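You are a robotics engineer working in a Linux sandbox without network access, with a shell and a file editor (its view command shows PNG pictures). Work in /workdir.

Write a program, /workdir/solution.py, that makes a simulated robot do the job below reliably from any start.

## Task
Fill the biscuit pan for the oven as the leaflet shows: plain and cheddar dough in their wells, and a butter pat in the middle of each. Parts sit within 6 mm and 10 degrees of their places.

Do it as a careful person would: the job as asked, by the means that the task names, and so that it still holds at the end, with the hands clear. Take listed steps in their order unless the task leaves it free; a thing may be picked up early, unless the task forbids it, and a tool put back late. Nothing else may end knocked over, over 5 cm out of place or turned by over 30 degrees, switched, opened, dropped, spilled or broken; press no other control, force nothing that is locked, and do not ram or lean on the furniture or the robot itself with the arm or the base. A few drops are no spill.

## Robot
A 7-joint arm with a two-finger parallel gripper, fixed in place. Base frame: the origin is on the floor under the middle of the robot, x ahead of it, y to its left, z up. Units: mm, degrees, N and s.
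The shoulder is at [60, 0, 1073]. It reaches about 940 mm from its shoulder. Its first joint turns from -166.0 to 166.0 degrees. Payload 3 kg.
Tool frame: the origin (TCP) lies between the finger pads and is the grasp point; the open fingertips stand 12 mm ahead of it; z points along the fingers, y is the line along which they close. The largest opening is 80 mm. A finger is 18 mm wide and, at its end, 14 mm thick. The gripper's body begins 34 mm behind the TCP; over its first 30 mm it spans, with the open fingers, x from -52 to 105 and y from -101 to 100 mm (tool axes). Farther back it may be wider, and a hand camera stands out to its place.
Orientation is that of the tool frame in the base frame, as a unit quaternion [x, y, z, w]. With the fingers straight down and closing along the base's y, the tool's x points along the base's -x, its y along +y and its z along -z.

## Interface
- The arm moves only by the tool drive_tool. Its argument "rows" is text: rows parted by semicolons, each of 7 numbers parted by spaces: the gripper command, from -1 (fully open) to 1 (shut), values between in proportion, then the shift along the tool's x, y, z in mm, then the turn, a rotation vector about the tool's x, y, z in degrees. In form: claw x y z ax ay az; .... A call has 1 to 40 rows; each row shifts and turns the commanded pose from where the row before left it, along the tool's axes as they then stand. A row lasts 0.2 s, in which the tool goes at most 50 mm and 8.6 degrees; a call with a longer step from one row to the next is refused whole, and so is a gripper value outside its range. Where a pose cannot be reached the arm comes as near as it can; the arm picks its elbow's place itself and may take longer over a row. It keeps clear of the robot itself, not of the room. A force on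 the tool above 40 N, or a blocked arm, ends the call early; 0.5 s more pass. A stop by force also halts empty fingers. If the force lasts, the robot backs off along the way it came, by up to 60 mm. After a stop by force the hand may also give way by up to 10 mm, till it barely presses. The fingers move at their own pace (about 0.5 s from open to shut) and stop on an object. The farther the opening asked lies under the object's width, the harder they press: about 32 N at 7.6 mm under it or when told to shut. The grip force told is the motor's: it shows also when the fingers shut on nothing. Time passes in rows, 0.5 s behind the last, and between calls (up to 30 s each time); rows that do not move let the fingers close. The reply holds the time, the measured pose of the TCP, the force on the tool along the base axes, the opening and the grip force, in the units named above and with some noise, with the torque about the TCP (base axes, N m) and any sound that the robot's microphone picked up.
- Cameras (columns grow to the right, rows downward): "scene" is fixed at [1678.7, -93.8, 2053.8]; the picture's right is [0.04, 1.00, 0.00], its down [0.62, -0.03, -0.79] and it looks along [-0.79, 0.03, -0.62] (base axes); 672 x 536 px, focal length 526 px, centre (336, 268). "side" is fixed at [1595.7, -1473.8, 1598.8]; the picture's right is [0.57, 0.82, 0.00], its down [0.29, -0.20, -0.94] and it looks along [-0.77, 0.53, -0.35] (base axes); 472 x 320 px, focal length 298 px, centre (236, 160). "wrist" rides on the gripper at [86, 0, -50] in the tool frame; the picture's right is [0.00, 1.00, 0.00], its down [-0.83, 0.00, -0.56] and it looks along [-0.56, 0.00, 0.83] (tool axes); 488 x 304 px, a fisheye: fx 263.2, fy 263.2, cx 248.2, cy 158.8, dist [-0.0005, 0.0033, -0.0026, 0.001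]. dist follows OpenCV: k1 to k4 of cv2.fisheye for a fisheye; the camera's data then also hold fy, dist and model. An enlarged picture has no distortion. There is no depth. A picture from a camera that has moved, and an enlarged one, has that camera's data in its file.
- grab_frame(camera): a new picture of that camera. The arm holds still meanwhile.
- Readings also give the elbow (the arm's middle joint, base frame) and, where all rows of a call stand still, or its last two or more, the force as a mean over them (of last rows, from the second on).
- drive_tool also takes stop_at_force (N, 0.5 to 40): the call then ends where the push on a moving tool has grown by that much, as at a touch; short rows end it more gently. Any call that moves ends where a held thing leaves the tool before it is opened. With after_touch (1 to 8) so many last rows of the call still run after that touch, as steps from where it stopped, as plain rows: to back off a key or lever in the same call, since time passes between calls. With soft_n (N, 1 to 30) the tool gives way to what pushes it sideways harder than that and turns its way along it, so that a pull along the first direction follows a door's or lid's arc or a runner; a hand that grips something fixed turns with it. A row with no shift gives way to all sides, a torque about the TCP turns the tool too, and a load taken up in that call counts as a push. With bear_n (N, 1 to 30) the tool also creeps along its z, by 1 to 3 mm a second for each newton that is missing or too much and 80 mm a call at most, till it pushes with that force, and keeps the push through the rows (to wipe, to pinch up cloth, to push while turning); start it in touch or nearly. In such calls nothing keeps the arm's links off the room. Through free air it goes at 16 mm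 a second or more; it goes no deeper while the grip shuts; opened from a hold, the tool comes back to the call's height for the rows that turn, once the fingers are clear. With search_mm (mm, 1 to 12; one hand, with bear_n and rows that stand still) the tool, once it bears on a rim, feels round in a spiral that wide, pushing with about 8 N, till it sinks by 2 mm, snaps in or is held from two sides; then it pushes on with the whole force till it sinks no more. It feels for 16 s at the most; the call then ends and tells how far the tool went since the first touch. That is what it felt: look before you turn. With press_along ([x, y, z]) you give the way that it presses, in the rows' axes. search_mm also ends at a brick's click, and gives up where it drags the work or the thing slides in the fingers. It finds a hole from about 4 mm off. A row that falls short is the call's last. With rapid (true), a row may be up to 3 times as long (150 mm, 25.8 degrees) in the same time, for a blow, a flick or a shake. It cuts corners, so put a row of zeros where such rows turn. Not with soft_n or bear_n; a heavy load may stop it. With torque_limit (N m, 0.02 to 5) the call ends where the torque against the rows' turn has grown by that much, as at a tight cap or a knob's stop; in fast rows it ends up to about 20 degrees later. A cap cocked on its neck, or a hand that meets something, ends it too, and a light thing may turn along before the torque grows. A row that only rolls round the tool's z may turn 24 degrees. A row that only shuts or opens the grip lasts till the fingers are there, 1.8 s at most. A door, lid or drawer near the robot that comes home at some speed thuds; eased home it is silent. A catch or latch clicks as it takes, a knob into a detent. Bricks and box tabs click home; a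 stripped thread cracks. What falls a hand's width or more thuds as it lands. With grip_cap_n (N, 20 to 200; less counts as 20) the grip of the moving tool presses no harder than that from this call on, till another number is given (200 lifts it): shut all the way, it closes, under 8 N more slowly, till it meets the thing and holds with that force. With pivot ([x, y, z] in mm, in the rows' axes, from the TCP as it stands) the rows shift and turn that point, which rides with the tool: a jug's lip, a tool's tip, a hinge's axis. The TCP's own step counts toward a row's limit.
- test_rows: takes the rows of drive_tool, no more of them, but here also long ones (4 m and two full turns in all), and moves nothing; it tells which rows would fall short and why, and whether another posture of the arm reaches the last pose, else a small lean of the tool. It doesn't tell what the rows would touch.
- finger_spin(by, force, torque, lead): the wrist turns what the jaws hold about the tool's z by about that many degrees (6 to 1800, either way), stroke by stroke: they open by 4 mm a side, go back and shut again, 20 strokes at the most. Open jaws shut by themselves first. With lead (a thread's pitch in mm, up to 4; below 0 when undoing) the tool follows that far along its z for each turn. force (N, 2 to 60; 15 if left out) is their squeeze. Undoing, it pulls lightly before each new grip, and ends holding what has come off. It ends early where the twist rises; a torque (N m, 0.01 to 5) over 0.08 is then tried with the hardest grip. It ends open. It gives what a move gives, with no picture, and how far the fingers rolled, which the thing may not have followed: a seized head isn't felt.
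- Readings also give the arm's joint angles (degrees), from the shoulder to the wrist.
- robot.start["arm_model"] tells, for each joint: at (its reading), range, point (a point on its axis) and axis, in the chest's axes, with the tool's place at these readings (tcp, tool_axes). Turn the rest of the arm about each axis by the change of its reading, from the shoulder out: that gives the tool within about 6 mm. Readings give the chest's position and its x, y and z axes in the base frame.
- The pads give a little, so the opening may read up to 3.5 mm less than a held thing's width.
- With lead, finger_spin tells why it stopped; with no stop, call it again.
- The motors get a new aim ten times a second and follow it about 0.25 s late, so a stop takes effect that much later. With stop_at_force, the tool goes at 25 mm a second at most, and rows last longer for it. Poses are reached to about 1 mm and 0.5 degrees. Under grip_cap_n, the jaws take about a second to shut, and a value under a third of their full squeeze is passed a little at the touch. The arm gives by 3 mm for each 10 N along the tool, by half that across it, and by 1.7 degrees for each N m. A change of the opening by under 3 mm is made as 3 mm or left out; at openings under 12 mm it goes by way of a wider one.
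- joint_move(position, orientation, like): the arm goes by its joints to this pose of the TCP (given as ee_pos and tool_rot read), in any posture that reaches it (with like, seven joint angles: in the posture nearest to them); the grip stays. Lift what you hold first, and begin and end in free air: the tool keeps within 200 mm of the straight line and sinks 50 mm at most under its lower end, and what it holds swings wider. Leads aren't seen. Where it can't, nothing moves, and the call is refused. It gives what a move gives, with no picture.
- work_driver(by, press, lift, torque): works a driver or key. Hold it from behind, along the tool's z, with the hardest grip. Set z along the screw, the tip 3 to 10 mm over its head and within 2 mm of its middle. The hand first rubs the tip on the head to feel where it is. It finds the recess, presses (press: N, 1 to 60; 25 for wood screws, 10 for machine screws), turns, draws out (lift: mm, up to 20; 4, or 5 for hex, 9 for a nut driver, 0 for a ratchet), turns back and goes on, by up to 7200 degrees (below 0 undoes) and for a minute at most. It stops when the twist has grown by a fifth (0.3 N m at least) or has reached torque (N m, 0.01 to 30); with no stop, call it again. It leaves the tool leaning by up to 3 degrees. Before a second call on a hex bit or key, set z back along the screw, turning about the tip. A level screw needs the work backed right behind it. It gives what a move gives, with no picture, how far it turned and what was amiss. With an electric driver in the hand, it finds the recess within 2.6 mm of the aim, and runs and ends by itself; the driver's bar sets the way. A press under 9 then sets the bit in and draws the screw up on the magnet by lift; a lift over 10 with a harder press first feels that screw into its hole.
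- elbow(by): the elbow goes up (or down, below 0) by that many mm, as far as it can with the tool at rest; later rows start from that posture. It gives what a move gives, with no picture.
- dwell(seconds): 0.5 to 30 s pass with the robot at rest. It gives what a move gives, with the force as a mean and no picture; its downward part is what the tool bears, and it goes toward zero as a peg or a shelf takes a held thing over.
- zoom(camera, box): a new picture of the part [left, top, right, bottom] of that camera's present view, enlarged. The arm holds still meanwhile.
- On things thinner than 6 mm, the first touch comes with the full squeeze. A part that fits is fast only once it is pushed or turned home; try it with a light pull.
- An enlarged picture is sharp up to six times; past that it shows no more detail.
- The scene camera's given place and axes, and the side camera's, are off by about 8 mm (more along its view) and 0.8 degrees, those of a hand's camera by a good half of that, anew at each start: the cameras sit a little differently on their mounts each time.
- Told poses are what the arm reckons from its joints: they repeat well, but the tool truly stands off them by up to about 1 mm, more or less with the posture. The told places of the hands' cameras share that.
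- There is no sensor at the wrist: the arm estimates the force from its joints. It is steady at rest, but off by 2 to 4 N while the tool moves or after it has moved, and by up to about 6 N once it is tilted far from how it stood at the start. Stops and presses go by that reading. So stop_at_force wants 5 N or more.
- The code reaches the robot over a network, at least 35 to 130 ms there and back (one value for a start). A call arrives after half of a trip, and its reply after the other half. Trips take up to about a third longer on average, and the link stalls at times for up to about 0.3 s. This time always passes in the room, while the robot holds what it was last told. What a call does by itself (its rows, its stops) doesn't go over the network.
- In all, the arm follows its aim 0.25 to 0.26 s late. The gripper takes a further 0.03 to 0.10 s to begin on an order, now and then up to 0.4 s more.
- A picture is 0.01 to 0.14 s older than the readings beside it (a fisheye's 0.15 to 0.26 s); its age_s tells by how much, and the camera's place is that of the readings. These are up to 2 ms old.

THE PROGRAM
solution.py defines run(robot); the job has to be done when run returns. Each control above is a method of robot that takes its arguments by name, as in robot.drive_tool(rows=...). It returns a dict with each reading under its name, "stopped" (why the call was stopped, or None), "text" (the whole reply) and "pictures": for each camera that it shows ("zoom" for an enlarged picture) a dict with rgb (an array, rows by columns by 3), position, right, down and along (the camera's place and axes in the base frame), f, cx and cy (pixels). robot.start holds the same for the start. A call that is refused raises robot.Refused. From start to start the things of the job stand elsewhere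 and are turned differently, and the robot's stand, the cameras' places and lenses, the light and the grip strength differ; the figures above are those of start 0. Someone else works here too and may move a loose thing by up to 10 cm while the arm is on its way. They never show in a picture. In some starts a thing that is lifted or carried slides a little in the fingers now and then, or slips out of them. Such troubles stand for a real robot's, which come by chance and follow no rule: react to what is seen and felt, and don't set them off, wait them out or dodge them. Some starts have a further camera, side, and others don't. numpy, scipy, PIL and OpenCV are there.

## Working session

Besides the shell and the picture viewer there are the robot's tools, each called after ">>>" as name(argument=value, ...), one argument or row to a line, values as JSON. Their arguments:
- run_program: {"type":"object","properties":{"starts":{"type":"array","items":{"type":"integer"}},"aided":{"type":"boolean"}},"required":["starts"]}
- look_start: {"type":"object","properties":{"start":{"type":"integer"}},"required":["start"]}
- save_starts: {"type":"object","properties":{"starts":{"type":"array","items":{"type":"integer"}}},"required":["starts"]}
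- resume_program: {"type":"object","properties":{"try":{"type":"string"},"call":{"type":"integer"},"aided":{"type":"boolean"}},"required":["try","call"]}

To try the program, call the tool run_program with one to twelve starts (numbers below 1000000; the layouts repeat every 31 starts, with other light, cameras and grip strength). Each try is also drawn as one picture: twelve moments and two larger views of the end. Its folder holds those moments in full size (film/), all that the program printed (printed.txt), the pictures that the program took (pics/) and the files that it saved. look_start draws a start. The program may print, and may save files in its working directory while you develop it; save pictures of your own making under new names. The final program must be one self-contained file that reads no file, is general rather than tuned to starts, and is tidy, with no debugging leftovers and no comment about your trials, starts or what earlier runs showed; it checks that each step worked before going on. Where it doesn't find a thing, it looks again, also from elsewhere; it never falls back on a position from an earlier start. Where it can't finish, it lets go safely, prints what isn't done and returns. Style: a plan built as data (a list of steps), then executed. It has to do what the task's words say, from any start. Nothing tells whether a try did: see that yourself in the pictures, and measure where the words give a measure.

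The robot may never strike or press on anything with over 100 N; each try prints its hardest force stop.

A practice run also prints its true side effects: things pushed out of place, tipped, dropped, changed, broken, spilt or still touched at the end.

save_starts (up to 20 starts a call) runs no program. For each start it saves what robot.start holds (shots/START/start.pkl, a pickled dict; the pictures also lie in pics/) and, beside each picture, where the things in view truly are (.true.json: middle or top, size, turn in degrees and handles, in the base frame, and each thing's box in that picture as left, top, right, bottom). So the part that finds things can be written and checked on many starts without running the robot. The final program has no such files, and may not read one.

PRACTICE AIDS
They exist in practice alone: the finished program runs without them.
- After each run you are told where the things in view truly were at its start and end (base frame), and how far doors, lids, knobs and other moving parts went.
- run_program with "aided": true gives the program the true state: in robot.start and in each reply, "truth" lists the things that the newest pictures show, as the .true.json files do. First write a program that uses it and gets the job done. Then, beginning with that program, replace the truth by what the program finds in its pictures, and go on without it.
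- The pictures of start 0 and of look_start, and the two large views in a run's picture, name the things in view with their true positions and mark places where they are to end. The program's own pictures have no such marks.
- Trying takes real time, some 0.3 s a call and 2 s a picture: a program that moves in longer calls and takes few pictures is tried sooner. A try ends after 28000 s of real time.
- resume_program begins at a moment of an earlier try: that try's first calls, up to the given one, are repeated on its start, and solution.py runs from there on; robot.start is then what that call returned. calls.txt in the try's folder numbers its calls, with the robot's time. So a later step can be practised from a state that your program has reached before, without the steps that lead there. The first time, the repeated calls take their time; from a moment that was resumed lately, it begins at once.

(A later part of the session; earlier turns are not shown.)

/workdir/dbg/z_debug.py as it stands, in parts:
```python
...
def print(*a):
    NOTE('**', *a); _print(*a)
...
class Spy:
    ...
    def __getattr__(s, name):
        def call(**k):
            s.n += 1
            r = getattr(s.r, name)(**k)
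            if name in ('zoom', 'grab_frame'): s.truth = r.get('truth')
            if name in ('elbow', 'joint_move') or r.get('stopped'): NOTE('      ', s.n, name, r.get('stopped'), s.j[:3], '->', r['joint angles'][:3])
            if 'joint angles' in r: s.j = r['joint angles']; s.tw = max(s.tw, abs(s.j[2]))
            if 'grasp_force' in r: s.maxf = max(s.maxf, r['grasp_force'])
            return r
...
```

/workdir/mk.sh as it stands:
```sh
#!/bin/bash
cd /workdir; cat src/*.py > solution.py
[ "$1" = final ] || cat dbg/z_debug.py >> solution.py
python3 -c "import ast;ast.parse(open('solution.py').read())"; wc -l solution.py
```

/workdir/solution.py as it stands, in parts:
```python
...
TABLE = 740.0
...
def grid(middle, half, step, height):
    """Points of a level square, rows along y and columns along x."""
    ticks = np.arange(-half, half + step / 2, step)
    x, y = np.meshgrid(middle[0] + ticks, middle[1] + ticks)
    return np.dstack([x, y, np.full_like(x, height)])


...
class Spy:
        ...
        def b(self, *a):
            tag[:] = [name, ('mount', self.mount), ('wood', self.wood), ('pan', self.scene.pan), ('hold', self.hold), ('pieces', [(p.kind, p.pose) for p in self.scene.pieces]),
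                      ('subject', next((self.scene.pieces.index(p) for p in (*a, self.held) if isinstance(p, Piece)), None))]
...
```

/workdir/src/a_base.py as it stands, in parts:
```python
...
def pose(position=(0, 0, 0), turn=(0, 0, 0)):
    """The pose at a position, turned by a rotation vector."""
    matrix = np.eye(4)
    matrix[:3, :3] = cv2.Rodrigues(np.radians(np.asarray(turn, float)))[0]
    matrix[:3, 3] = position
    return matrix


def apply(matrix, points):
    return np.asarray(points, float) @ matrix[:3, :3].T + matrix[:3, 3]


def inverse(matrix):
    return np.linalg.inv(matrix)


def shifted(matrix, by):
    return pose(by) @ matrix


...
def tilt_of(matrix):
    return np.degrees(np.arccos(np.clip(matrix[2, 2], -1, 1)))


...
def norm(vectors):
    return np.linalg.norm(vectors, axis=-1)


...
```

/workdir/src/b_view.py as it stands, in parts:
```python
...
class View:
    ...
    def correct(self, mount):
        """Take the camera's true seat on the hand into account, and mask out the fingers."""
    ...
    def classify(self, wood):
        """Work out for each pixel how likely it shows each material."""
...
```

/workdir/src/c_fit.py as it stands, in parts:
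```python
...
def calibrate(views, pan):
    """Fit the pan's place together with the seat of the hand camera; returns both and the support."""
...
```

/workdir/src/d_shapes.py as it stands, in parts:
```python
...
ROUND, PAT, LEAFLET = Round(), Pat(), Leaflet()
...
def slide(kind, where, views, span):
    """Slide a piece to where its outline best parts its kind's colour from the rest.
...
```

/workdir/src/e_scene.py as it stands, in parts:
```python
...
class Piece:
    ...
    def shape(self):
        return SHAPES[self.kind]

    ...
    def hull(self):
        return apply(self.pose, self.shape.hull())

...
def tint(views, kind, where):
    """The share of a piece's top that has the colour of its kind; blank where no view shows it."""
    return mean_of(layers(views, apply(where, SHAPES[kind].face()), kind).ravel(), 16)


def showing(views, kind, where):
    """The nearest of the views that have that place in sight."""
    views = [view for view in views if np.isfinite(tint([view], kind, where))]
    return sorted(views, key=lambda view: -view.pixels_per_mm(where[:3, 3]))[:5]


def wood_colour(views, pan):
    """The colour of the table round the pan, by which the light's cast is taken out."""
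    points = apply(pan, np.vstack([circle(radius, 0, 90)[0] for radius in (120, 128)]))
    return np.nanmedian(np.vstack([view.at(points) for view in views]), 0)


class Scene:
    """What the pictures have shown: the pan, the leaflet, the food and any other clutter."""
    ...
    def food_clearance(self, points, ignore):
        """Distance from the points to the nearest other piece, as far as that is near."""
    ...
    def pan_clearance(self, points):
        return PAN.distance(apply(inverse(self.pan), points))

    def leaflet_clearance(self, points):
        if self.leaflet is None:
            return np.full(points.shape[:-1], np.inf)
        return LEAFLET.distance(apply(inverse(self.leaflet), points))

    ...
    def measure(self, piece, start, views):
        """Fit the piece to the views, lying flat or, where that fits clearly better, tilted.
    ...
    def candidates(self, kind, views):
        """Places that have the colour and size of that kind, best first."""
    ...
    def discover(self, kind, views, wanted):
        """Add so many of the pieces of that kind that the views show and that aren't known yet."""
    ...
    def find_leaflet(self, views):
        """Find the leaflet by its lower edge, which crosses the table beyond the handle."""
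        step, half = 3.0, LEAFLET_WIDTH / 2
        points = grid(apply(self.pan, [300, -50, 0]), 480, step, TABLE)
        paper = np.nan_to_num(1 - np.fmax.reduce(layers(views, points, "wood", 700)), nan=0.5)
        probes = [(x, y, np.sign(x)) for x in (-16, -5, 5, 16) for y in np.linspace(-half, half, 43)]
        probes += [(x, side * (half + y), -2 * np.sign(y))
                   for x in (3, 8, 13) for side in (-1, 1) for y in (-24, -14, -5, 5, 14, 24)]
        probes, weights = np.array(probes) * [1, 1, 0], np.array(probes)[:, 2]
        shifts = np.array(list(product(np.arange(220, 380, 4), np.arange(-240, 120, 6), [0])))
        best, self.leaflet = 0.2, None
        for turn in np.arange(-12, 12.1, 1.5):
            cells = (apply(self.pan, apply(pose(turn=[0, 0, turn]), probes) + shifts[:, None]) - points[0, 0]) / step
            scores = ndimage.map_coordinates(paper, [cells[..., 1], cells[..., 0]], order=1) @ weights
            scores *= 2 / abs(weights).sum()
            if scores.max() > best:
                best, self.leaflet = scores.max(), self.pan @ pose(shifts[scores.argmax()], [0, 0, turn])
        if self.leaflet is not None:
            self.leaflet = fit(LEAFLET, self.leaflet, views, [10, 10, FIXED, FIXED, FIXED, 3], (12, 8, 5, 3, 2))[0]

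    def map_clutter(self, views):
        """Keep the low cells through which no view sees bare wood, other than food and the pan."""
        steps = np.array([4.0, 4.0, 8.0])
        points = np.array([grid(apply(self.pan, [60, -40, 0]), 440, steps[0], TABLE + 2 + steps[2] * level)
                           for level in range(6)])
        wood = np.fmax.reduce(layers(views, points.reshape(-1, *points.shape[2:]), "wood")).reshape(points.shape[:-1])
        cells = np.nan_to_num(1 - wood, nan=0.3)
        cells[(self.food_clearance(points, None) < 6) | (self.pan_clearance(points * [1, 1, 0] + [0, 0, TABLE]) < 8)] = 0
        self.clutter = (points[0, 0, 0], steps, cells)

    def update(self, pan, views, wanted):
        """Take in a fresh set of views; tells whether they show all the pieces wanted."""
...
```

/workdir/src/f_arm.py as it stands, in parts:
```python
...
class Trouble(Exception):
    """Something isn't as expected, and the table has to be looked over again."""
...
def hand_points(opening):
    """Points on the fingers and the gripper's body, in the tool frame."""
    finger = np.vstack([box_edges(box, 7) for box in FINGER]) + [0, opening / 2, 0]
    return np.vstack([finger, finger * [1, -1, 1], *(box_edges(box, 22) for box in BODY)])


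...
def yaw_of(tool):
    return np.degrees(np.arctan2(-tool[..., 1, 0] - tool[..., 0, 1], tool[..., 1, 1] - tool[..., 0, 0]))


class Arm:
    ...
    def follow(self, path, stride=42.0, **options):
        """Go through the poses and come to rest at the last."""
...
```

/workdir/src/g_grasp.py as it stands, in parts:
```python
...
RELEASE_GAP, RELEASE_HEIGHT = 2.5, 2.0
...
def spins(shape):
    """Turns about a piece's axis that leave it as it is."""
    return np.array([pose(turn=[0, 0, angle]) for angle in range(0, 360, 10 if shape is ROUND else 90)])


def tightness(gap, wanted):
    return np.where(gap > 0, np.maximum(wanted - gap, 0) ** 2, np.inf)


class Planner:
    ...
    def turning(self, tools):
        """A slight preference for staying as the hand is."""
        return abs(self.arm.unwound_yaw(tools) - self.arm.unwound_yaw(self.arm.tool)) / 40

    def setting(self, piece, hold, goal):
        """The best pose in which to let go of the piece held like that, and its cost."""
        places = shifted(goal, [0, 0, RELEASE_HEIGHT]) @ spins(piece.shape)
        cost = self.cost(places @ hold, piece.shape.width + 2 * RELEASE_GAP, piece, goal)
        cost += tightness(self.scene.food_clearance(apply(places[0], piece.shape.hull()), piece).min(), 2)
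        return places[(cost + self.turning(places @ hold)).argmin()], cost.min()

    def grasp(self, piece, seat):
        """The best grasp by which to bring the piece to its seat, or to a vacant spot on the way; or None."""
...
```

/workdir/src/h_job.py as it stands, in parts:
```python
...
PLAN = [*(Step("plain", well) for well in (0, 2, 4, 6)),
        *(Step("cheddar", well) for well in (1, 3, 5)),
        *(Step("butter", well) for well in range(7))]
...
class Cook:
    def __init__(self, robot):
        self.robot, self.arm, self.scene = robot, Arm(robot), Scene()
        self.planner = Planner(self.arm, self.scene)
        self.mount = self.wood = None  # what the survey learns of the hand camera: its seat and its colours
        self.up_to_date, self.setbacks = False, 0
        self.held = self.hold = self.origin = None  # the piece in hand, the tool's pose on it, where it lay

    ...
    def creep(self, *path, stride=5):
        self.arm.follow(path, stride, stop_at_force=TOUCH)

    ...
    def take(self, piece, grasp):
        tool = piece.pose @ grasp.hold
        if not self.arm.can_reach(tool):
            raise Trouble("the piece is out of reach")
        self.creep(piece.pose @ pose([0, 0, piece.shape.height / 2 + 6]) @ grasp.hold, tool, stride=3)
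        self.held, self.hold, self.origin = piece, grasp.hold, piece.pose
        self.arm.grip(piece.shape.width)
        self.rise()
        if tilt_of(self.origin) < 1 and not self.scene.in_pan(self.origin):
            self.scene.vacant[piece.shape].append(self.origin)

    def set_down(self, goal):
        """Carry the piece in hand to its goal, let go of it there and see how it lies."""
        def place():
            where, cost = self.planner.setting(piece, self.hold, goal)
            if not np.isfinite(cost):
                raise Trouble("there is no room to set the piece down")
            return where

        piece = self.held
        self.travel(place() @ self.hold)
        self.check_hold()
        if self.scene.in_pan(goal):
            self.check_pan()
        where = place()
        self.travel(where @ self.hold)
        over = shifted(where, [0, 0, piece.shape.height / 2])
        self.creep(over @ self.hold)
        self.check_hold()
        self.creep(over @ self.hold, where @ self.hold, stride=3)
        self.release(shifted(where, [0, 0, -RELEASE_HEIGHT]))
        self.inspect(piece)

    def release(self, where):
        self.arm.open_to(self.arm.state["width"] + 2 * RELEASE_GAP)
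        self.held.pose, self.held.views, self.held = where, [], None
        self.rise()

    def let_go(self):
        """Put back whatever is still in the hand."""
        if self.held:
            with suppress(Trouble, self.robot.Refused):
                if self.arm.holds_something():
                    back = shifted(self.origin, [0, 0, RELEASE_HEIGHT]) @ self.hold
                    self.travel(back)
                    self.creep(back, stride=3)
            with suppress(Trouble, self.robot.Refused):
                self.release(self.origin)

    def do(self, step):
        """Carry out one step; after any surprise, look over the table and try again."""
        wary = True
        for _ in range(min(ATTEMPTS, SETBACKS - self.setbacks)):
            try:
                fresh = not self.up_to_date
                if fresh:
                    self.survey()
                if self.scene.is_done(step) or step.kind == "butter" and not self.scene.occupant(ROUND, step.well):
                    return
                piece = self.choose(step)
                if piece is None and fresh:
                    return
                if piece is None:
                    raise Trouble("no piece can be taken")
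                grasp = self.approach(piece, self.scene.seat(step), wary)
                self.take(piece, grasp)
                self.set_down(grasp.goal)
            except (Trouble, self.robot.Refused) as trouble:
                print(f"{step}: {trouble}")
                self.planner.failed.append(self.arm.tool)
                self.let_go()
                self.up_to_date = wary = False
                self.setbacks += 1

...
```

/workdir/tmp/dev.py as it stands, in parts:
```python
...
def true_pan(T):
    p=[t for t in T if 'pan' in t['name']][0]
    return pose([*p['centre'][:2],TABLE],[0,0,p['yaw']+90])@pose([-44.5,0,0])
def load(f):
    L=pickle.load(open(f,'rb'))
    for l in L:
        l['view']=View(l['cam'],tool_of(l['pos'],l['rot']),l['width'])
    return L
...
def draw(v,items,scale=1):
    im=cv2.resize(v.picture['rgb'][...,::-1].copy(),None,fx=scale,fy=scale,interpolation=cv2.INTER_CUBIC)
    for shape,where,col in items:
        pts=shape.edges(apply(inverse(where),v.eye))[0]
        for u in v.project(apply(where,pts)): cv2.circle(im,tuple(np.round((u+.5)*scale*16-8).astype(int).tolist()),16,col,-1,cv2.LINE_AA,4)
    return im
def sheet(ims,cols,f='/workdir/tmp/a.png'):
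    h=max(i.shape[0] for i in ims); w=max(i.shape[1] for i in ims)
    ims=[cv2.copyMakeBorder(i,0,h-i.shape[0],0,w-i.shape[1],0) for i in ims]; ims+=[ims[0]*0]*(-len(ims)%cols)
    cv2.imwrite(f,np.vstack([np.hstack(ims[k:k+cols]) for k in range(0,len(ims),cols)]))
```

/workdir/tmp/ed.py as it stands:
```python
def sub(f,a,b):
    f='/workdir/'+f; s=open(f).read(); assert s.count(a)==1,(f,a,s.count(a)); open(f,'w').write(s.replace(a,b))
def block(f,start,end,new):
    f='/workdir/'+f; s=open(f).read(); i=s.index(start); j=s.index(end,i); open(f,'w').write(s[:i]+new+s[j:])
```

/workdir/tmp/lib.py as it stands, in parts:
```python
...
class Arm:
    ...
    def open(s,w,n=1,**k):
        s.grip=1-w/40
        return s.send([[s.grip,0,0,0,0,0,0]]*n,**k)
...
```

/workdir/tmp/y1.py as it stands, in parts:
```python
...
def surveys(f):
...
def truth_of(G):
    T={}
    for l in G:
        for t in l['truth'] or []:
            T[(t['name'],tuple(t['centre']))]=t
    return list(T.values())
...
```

```bash
cd /workdir && cat > tmp/z7.py <<'EOF'
exec(open('/workdir/tmp/y1.py').read().split('def one')[0])
L=load('/workdir/runs/033_start177/log.pkl')
G=[l for l in L if l['tag']=='survey'][:12]; T=truth_of(G); V=[l['view'] for l in G]
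W,M,sup=calibrate(V,true_pan(T)); wood=wood_colour(V,W); V=[v.classify(wood) for v in V]
S=Scene(); S.update(W,V,Counter(s.kind for s in PLAN))
print([t for t in T if t['name']=='leaflet'], S.leaflet)
print(set(t['name'] for l in L for t in l['truth'] or []))
ims=[]
for l in L:
    if l['n'] in (335,336,340,626,631,663,664,669):
        t=l['view'].tool; hp=hand_points(35)
        c=S.leaflet_clearance(apply(t,hp)); k=c.argmin()
        c2=S.leaflet_clearance(apply(shifted(t,[0,0,756.5-t[2,3]]),hp))
        print(l['n'],l['tag'],t[:3,3],'yaw',yaw_of(t).round(),'z',t[:3,2],'leaf',c[k].round(1),hp[k],'low',c2.min().round(1),hp[c2.argmin()],'in leaflet',apply(inverse(S.leaflet),t[:3,3]), 'x in leaflet', (inverse(S.leaflet)@t)[:3,0])
        if l['tag']=='neighbours': ims.append(draw(l['view'].correct(M),[(LEAFLET,S.leaflet,(255,0,0))],1.3))
sheet(ims,2)
EOF
OMP_NUM_THREADS=1 python3 tmp/z7.py; grep -E "^ +(342|633) " runs/033_start177/notes.txt | cut -c150-; ls runs/033_start177/film; sed -n '341,343p' runs/033_start177/calls.txt
```

```text
[] [[  0.74  -0.68   0.   719.76]
 [  0.68   0.74  -0.   124.95]
 [  0.     0.     1.   740.  ]
 [  0.     0.     0.     1.  ]]
{'butter pat', 'holder plate', 'plain dough round', 'cast iron biscuit pan', 'cheddar dough round', 'leaflet', 'red measuring spoon', 'butter slab', 'pastry board'}
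335 inspect [509.9 282.6 812.4] yaw 12.0 z [-0.  0. -1.] leaf 71.3 [-52.  18. -45.] low 42.0 [-52.   0. -45.] in leaflet [-47.99 258.06  72.4 ] x in leaflet [-0.86  0.51  0.  ]
336 neighbours [509.9 282.6 812.4] yaw 12.0 z [-0.  0. -1.] leaf 71.3 [-52.  18. -45.] low 42.0 [-52.   0. -45.] in leaflet [-47.99 258.06  72.4 ] x in leaflet [-0.86  0.51  0.  ]
340 inspect [510.2 281.7 772.3] yaw 11.0 z [-0.  0. -1.] leaf 50.6 [-52.   0. -45.] low 42.0 [-52.   0. -45.] in leaflet [-48.38 257.19  32.3 ] x in leaflet [-0.86  0.52  0.  ]
626 inspect [512.2 282.4 812.5] yaw 11.0 z [-0. -0. -1.] leaf 69.3 [-52.  18. -45.] low 40.1 [-52.   0. -45.] in leaflet [-46.43 256.35  72.5 ] x in leaflet [-0.86  0.52  0.  ]
631 inspect [510.6 282.9 771.3] yaw 11.0 z [ 0.  0. -1.] leaf 49.8 [-52.   0. -45.] low 41.8 [-52.   0. -45.] in leaflet [-47.27 257.81  31.3 ] x in leaflet [-0.85  0.52 -0.  ]
663 inspect [511.  283.  814.5] yaw -168.0 z [ 0.37  0.08 -0.93] leaf 65.1 [111. -22. -47.] low 34.0 [111. -22. -47.] in leaflet [-46.91 257.61  74.5 ] x in leaflet [ 0.79 -0.48  0.37]
664 neighbours [511.  283.  814.5] yaw -168.0 z [ 0.37  0.08 -0.93] leaf 65.1 [111. -22. -47.] low 34.0 [111. -22. -47.] in leaflet [-46.91 257.61  74.5 ] x in leaflet [ 0.79 -0.48  0.37]
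669 inspect [510.5 282.3 775.5] yaw -169.0 z [ 0.37  0.07 -0.93] leaf 43.9 [111. -22. -47.] low 34.0 [111. -22. -47.] in leaflet [-47.75 257.43  35.5 ] x in leaflet [ 0.79 -0.49  0.37]
along as the tool got [32.2, 29.5, -0.1] -> [33.3, 31.6, -1.0]
along as the tool got [33.2, 29.7, -1.0] -> [34.3, 31.6, -1.9]
00_0s.png
01_32s.png
02_86s.png
03_121s.png
04_170s.png
05_235s.png
06_291s.png
07_403s.png
08_560s.png
09_691s.png
10_811s.png
11_917s.png
341 419.9 s test_rows
342 422.2 s drive_tool
343 424.1 s drive_tool
```

View /workdir/tmp/a.png

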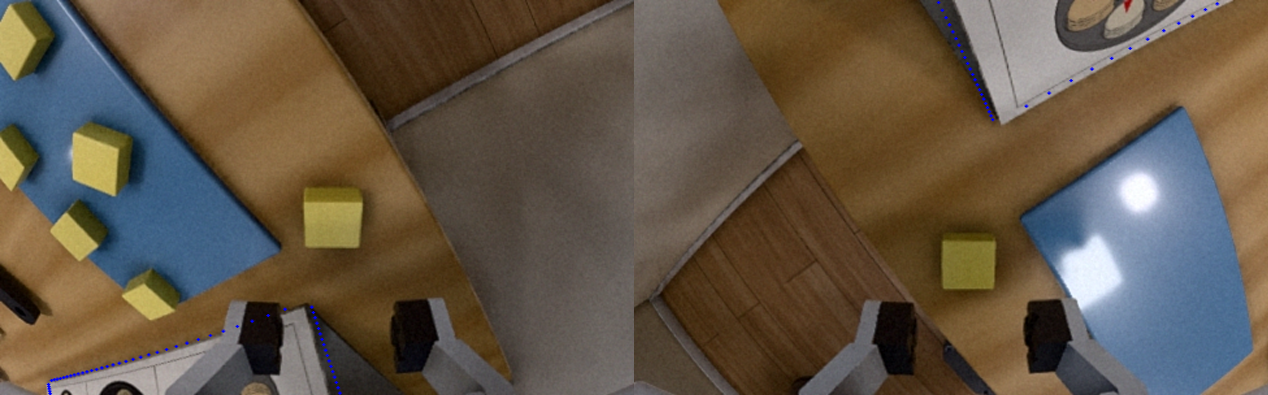

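```bash
cd /workdir && python3 - <<'EOF'
import sys; sys.path.insert(0,'tmp')
from ed import *
sub('src/h_job.py','''        self.creep(piece.pose @ pose([0, 0, piece.shape.height / 2 + 6]) @ grasp.hold, tool, stride=3)
        self.held, self.hold, self.origin = piece, grasp.hold, piece.pose
''','''        try:
            self.creep(piece.pose @ pose([0, 0, piece.shape.height / 2 + 6]) @ grasp.hold, tool, stride=3)
        except Trouble:
            if norm((self.arm.tool - tool)[:3, 3]) > 4.5:
                raise
            tool = shifted(tool, [0, 0, 3.5])  # a fingertip has met the edge of a board
            self.arm.follow([tool])
        self.held, self.hold, self.origin = piece, inverse(piece.pose) @ tool, piece.pose
''')
sub('src/g_grasp.py','''        places = shifted(goal, [0, 0, RELEASE_HEIGHT]) @ spins(piece.shape)
        cost = self.cost(places @ hold, piece.shape.width + 2 * RELEASE_GAP, piece, goal)
        cost += tightness(self.scene.food_clearance(apply(places[0], piece.shape.hull()), piece).min(), 2)
        return places[(cost + self.turning(places @ hold)).argmin()], cost.min()
''','''        places = shifted(goal, [0, 0, height]) @ spins(piece.shape)
        cost = self.cost(places @ hold, piece.shape.width + 2 * RELEASE_GAP, piece, goal)
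        cost += tightness(self.scene.food_clearance(apply(places[0], piece.shape.hull()), piece).min(), 2)
        return places[(cost + self.turning(places @ hold)).argmin()], cost.min()
''')
sub('src/g_grasp.py','def setting(self, piece, hold, goal):','def setting(self, piece, hold, goal, height=RELEASE_HEIGHT):')
sub('src/h_job.py','''            where, cost = self.planner.setting(piece, self.hold, goal)
            if not np.isfinite(cost):
                raise Trouble("there is no room to set the piece down")
            return where
''','''            for height in (RELEASE_HEIGHT, RELEASE_HEIGHT + 3):  # higher where the piece has slid up in the fingers
                where, cost = self.planner.setting(piece, self.hold, goal, height)
                if np.isfinite(cost):
                    return where
            raise Trouble("there is no room to set the piece down")
''')
sub('src/h_job.py','self.release(shifted(where, [0, 0, -RELEASE_HEIGHT]))','self.release(shifted(where, [0, 0, goal[2, 3] - where[2, 3]]))')
sub('dbg/z_debug.py',"r.get('stopped'), s.j[:3], '->', r['joint angles'][:3])","(r.get('stopped') or '')[:60], s.j[:3], '->', r['joint angles'][:3], r['ee_pos'], r['force'])")
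EOF
./mk.sh
```

```text
1467 solution.py
```

>>> resume_program(
  try="033_start177",
  call=622,
  aided=true,
)

```text
start 177: the program ran to its end; ended at 921 s after 113 calls; force stops 0; side effects: none; picture: runs/034_start177/film.png
truly, at the start (base frame, mm): cast iron biscuit pan middle [557.0, -45.0, 748.0], turned -43.0 degrees; plain dough round middle [591.0, -371.0, 761.0], turned 179.0 degrees; butter pat middle [429.0, 69.0, 750.0], turned -76.0 degrees; plain dough round middle [710.0, -244.0, 762.0], turned -175.0 degrees; butter pat middle [444.0, 137.0, 753.0], turned -44.0 degrees; cheddar dough round middle [649.0, -304.0, 762.0], turned -125.0 degrees; butter pat middle [503.0, 117.0, 753.0], turned -46.0 degrees; plain dough round middle [770.0, -183.0, 762.0], turned -75.0 degrees; butter pat middle [496.0, 179.0, 753.0], turned -12.0 degrees; cheddar dough round middle [620.0, -214.0, 762.0], turned -25.0 degrees; butter pat middle [541.0, 155.0, 753.0], turned -48.0 degrees; plain dough round middle [860.0, -95.0, 754.0], turned -42.0 degrees; butter pat middle [511.0, 282.0, 746.0], turned 101.0 degrees; cheddar dough round middle [692.0, -135.0, 762.0], turned 39.0 degrees; butter pat middle [579.0, 193.0, 753.0], turned -49.0 degrees; pastry board middle [680.0, -214.0, 744.0], turned -45.0 degrees
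truly, at the end (base frame, mm): cast iron biscuit pan middle [557.0, -45.0, 748.0], turned -43.0 degrees; plain dough round middle [481.0, -128.0, 759.0], turned -175.0 degrees; butter pat middle [528.0, -78.0, 779.0], turned -42.0 degrees; plain dough round middle [526.0, -78.0, 759.0], turned -177.0 degrees; butter pat middle [506.0, -13.0, 779.0], turned -43.0 degrees; cheddar dough round middle [548.0, -143.0, 759.0], turned -127.0 degrees; butter pat middle [463.0, -63.0, 779.0], turned -43.0 degrees; plain dough round middle [506.0, -14.0, 759.0], turned -77.0 degrees; butter pat middle [482.0, -129.0, 779.0], turned -43.0 degrees; cheddar dough round middle [462.0, -63.0, 759.0], turned -77.0 degrees; butter pat middle [547.0, -144.0, 779.0], turned -43.0 degrees; plain dough round middle [595.0, -95.0, 759.0], turned -66.0 degrees; butter pat middle [594.0, -94.0, 779.0], turned 137.0 degrees; cheddar dough round middle [573.0, -27.0, 759.0], turned 48.0 degrees; butter pat middle [574.0, -28.0, 779.0], turned -43.0 degrees; pastry board middle [680.0, -214.0, 744.0], turned -45.0 degrees
The pan is filled.
calls 112 max grip 2.5 twist 75.1 real 109 cpu 29 MB 335
```

```bash
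cd /workdir && grep -v "for well" runs/034_start177/notes.txt | cut -c1-220 | tail -32
```

```text
       4 elbow  [-35.1, 3.6, -26.3] -> [-35.1, 3.6, -26.3] [314.1, -461.9, 979.5] [1.4, 1.0, 0.0]
       8 elbow  [-59.5, -99.0, 49.1] -> [-59.5, -98.9, 49.1] [262.8, -23.5, 1007.8] [1.5, 0.9, 1.7]
       11 elbow  [-99.6, -69.4, 75.1] -> [-34.7, -14.5, 18.7] [465.4, -117.4, 978.9] [0.4, 4.2, -0.9]
       14 elbow  [-35.4, 5.7, 26.4] -> [-35.4, 5.6, 26.4] [504.8, -64.1, 871.9] [0.8, 0.0, 2.2]
       19 elbow  [-38.3, 8.2, 26.9] -> [-38.3, 8.2, 26.9] [598.3, -111.3, 971.7] [-0.5, 2.5, 1.7]
       22 elbow  [-24.1, 30.8, 24.5] -> [-14.2, 29.2, 13.0] [726.1, -33.2, 937.3] [0.2, 1.8, 1.3]
       25 elbow  [-31.6, 32.1, 24.9] -> [-22.0, 30.3, 13.3] [728.2, -127.3, 954.1] [-0.1, 1.0, 1.3]
       32 elbow  [-10.6, -14.0, 29.0] -> [-10.6, -13.9, 29.0] [455.2, 124.2, 954.7] [1.5, 0.4, 1.5]
       35 elbow  [-9.1, 8.7, 25.8] -> [-9.1, 8.7, 25.8] [567.9, 152.0, 937.1] [-0.2, 2.7, 1.3]
** survey 39 pan [526.8 -77.8] 47.5 n 14 leaflet [280.5  -0.2]
   inspect 45 True [510.7 282.5 746.5] err [-0.3  0.5  0.5] tilt 0/0 yaw 0.6
   inspect 50 True [510.7 282.6 746.5] err [-0.3  0.6  0.5] tilt 0/0 yaw 0.6
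       52 drive_tool stopped in row 7: the force on the tool changed by as much a [29.0, 29.7, 2.7] -> [28.5, 31.5, 3.0] [510.9, 282.9, 759.8] [0.1, 0.7, 0.1]
   took 76 lean 0 cost 21 [-0.  0. 10.] w 23.6 F 1.7
   hold 78 [ 1.2  0.4 12.2] F 1.8 err [-0.6 -0.2  1.3] tilt 1/0 yaw -0.2
   hold 82 [ 1.2  0.4 12.2] F 2.5 err [-1.  -0.6  1.4] tilt 0/1 yaw -0.1
   inspect 86 True [593.7 -93.  779.5] err [-0.3  1.   0.5] tilt 0/0 yaw 1.1
       99 elbow  [-30.5, 30.9, 22.7] -> [-14.5, 28.9, 3.8] [723.4, -131.9, 954.6] [-0.1, 1.0, 0.3]
       106 elbow  [-1.9, -12.2, 20.4] -> [-1.9, -12.2, 20.4] [459.1, 129.2, 955.3] [1.4, 1.3, 2.1]
** survey 112 pan [526.8 -77.8] 47.4 n 14 leaflet [279.8  -5.3]
** The pan is filled.
** calls 112 max grip 2.5 twist 75.1 real 109 cpu 29 MB 335
```

```bash
cd /workdir && cat > tmp/lf.py <<'EOF'
import glob,pickle,cv2,numpy as np,sys
ims={}
for f in sorted(glob.glob('/workdir/runs/0[23]*/log.pkl')):
    n=int(f.split('start')[1].split('/')[0])%31
    if n in ims: continue
    for l in pickle.load(open(f,'rb')):
        if l['tag']=='leaflet':
            im=l['cam']['rgb'][60:430,:,::-1].copy(); cv2.putText(im,str(n),(5,30),0,1,(0,0,255),2); ims[n]=im; break
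print(sorted(ims), set(range(31))-set(ims))
L=[ims[k] for k in sorted(ims)]
for j,k in enumerate(range(0,len(L),16)):
    P=L[k:k+16]; P+=[P[0]*0]*(16-len(P))
    cv2.imwrite(f'/workdir/tmp/lf{j}.png',np.vstack([np.hstack(P[i:i+4]) for i in range(0,16,4)]))
EOF
python3 tmp/lf.py
```

```text
[0, 2, 3, 4, 5, 6, 7, 8, 9, 10, 11, 12, 13, 14, 15, 16, 17, 18, 19, 20, 21, 22, 23, 24, 25, 26, 27, 28, 29] {1, 30}
```

View /workdir/tmp/lf0.png

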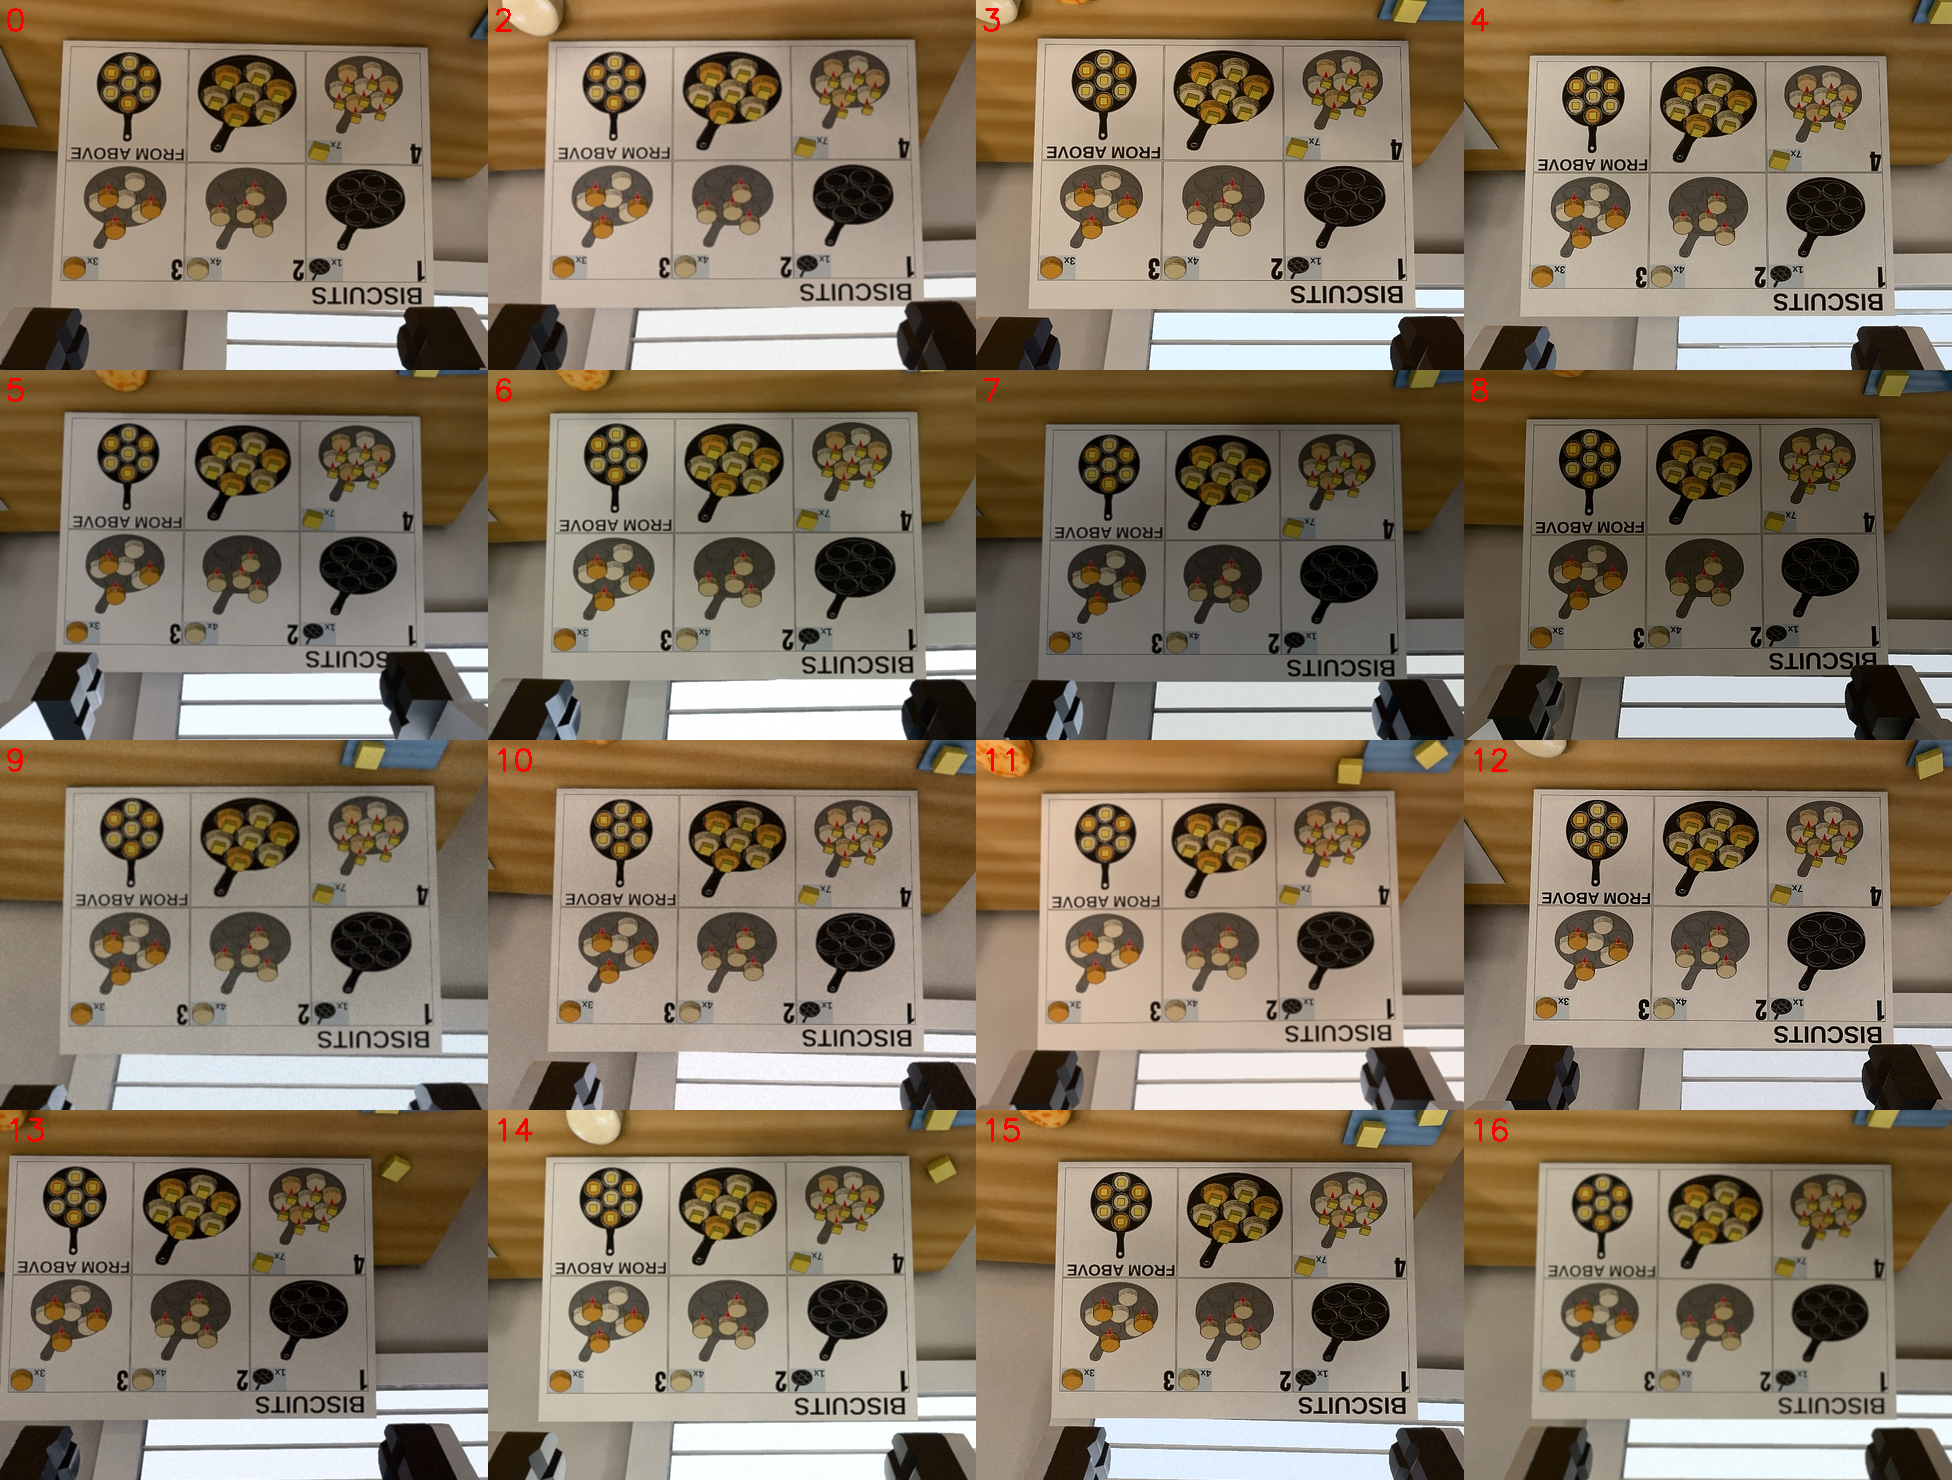

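View /workdir/tmp/lf1.png

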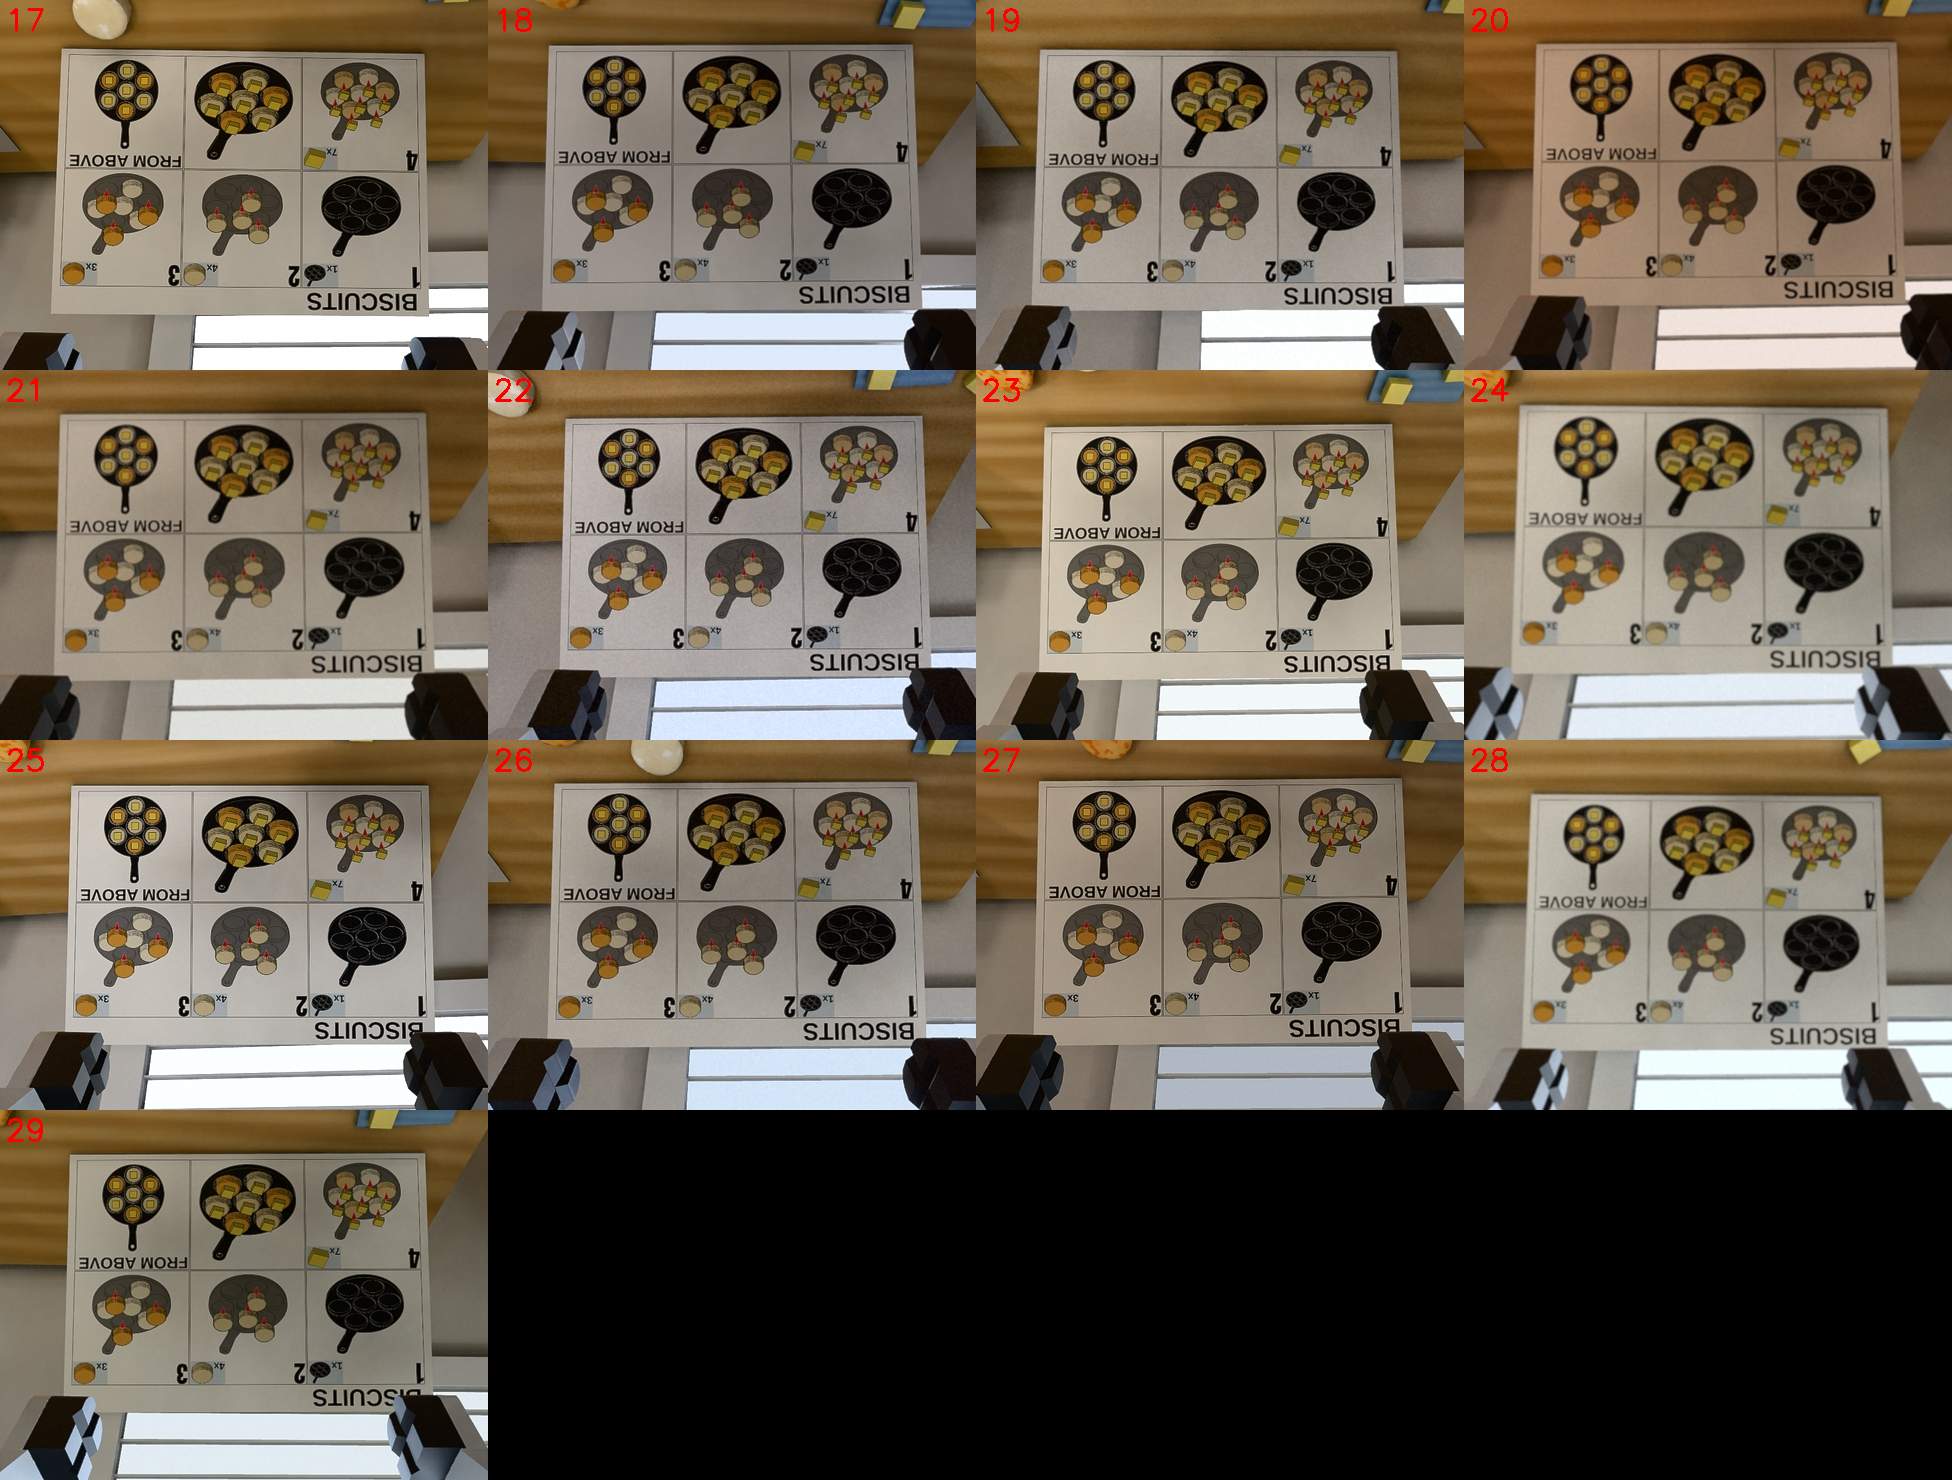

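```bash
cd /workdir && python3 - <<'EOF'
import sys; sys.path.insert(0,'tmp')
from ed import *
sub('src/e_scene.py','''        points = grid(apply(self.pan, [300, -50, 0]), 480, step, TABLE)
''','''        around = self.pan @ pose([300, -60, 0]) if self.leaflet is None else self.leaflet
        points = grid(around[:3, 3], 480, step, TABLE)
''')
sub('src/e_scene.py','''        shifts = np.array(list(product(np.arange(220, 380, 4), np.arange(-240, 120, 6), [0])))
        best, self.leaflet = 0.2, None
''','''        shifts, best = np.array(list(product(np.arange(-80, 80, 4), np.arange(-180, 180, 6), [0]))), 0.2
''')
sub('src/e_scene.py','cells = (apply(self.pan, apply(pose(turn','cells = (apply(around, apply(pose(turn')
sub('src/e_scene.py','scores.max(), self.pan @ pose(shifts','scores.max(), around @ pose(shifts')
sub('src/e_scene.py','''        cells[(self.food_clearance(points, None) < 6) | (self.pan_clearance(points * [1, 1, 0] + [0, 0, TABLE]) < 8)] = 0
''','''        cells[self.food_clearance(points, None) < 6] = 0
        cells[:, self.pan_clearance(points[0]) < 8] = 0
''')
s=open('src/h_job.py').read()
s=s.replace('suppress(Trouble, self.robot.Refused)','suppress(*self.faults)').replace('except (Trouble, self.robot.Refused) as trouble','except self.faults as trouble')
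s=s.replace('''        self.up_to_date, self.setbacks = False, 0
''','''        self.faults = (Trouble, robot.Refused, ValueError)  # the last from a fit that has nothing to go by
        self.up_to_date, self.setbacks = False, 0
''')
open('src/h_job.py','w').write(s)
EOF
./mk.sh final; awk 'length>120{print FILENAME": "FNR": "length}' solution.py; python3 -m pyflakes solution.py 2>&1 | head; python3 - <<'EOF'
import ast,re
s=open('/workdir/solution.py').read(); t=ast.parse(s)
names=set()
for n in ast.walk(t):
    if isinstance(n,(ast.FunctionDef,ast.ClassDef)): names.add(n.name)
    if isinstance(n,ast.Name) and isinstance(n.ctx,ast.Store): names.add(n.id)
    if isinstance(n,ast.Attribute) and isinstance(n.ctx,ast.Store): names.add(n.attr)
    if isinstance(n,ast.alias): names.add(n.asname or n.name)
print([n for n in names if len(re.findall(r'\b'+n+r'\b',s))<2])
print(re.findall(r'.*(?:truth|open\(|pickle|print\().*',s))
print([l for l in s.splitlines() if re.search(r'(#|""").*\b(start|run|trial|try|tried|seen|layout)s?\b',l)])
EOF
grep -n -B3 -A1 "^# -----" solution.py | grep -v '^--$' | cut -c1-70 | head -60; OMP_NUM_THREADS=1 timeout 400 python3 tmp/y1.py 033_start17 033_start19
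```

```text
1392 solution.py
python3.13: No module named pyflakes
['__str__', 'run']
['                print(f"{step}: {trouble}")', '            print("The pan is filled.")', '    print("Not done:", "; ".join(map(str, steps)))']
['        """Poses on the straight way from start to end, at most a row apart."""', '        """Carry out one step; after any surprise, look over the table and try again."""']
12-from scipy import ndimage
13-from scipy.spatial.transform import Rotation
14-
15:# ---------------------------------------------------------------- 
16-
26-# The leaflet's frame lies in the middle of its lower edge, with x 
27-LEAFLET_WIDTH, LEAFLET_DEPTH, LEAFLET_HEIGHT = 429.0, 190.0, 265.0
28-
29:# ---------------------------------------------------------------- 
30-
85-    return max(results, key=lambda result: result[1], default=(np.e
86-
87-
88:# ---------------------------------------------------------------- 
89-
222-    return sorted(map(tuple, found), key=lambda cell: -score[cell]
223-
224-
225:# ----------------------------------------------------------------
226-
525-    return shifted(where, shifts[scores.argmax()]), scores.max()
526-
527-
528:# ----------------------------------------------------------------
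529-
794-        return len(self.pieces) == sum(wanted.values())
795-
796-
797:# ----------------------------------------------------------------
798-
985-        return shifted(tool, outward * (np.clip(norm(outward), *RA
986-
987-
988:# ----------------------------------------------------------------
989-
1091-        return best if np.isfinite(best.cost) else None
1092-
1093-
1094:# ---------------------------------------------------------------
1095-
033_start176 n14 ntilt3 13s leaf (array([3., 2.]), np.float64(-0.4)) []
033_start177 n14 ntilt2 14s leaf None []
033_start178 n14 ntilt2 14s leaf (array([3., 3.]), np.float64(0.1)) []
033_start179 n14 ntilt3 14s leaf None []
033_start194 n13 ntilt1 13s leaf (array([4., 3.]), np.float64(-0.3)) ['MISS cheddar [ 220. -180.   20.] tilt 13 views 5 tint 0.92 cand [8]']
033_start197 n14 ntilt2 14s leaf (array([3., 1.]), np.float64(0.2)) []
```

```bash
cd /workdir && grep survey runs/033_start194/notes.txt; cat > tmp/z8.py <<'EOF'
exec(open('/workdir/tmp/y1.py').read().split('def one')[0])
G=surveys('/workdir/runs/033_start194/log.pkl')[0][:12]; T=truth_of(G); V=[l['view'] for l in G]
W,M,sup=calibrate(V,true_pan(T)); wood=wood_colour(V,W); V=[v.classify(wood) for v in V]
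S=Scene(); S.pan=W; S.find_leaflet(V); S.discover('plain',V,4)
print([(p.middle,round(tilt_of(p.pose))) for p in S.pieces])
ims=[]
for c in S.candidates('cheddar',V):
    p=Piece('cheddar',pose(c),showing(V,'cheddar',pose(c)))
    w,sh=S.measure(p,p.pose,p.views)
    print(c,w[:3,3],round(tilt_of(w)),round(sh,2),slide('cheddar',w,p.views,0)[1].round(2),tint(p.views,'cheddar',w).round(2))
    if norm(c-[595,525,759])<20: ims=[draw(v,[(ROUND,w,(255,0,0))],1.3) for v in p.views[:4]]
sheet(ims,2)
EOF
OMP_NUM_THREADS=1 python3 tmp/z8.py
```

```text
** survey 30 pan [419.4 309.6] 89.9 n 14 leaflet [304.6 -32.3]
** survey 156 pan [419.6 309.6] 90.0 n 14 leaflet [304.3 -32.4]
** survey 660 pan [419.6 309.5] 90.0 n 14 leaflet [304.6 -33.4]
[(array([586.08, 286.97, 761.5 ]), 0), (array([595.77, 383.72, 761.5 ]), 0), (array([679.31, 340.31, 761.5 ]), 0), (array([456.84, 140.81, 754.  ]), 0)]
[594.46 522.03 752.  ] [594.15 522.62 754.  ] 0 0.44 0.32 0.94
[681.96 439.53 760.  ] [683.22 440.64 761.5 ] 0 0.75 0.74 0.96
[679.46 197.03 760.  ] [682.62 198.3  761.5 ] 0 0.76 0.75 0.95
[874.46 529.53 760.  ] [875.9  526.16 761.5 ] 0 0.3 0.03 0.24
```

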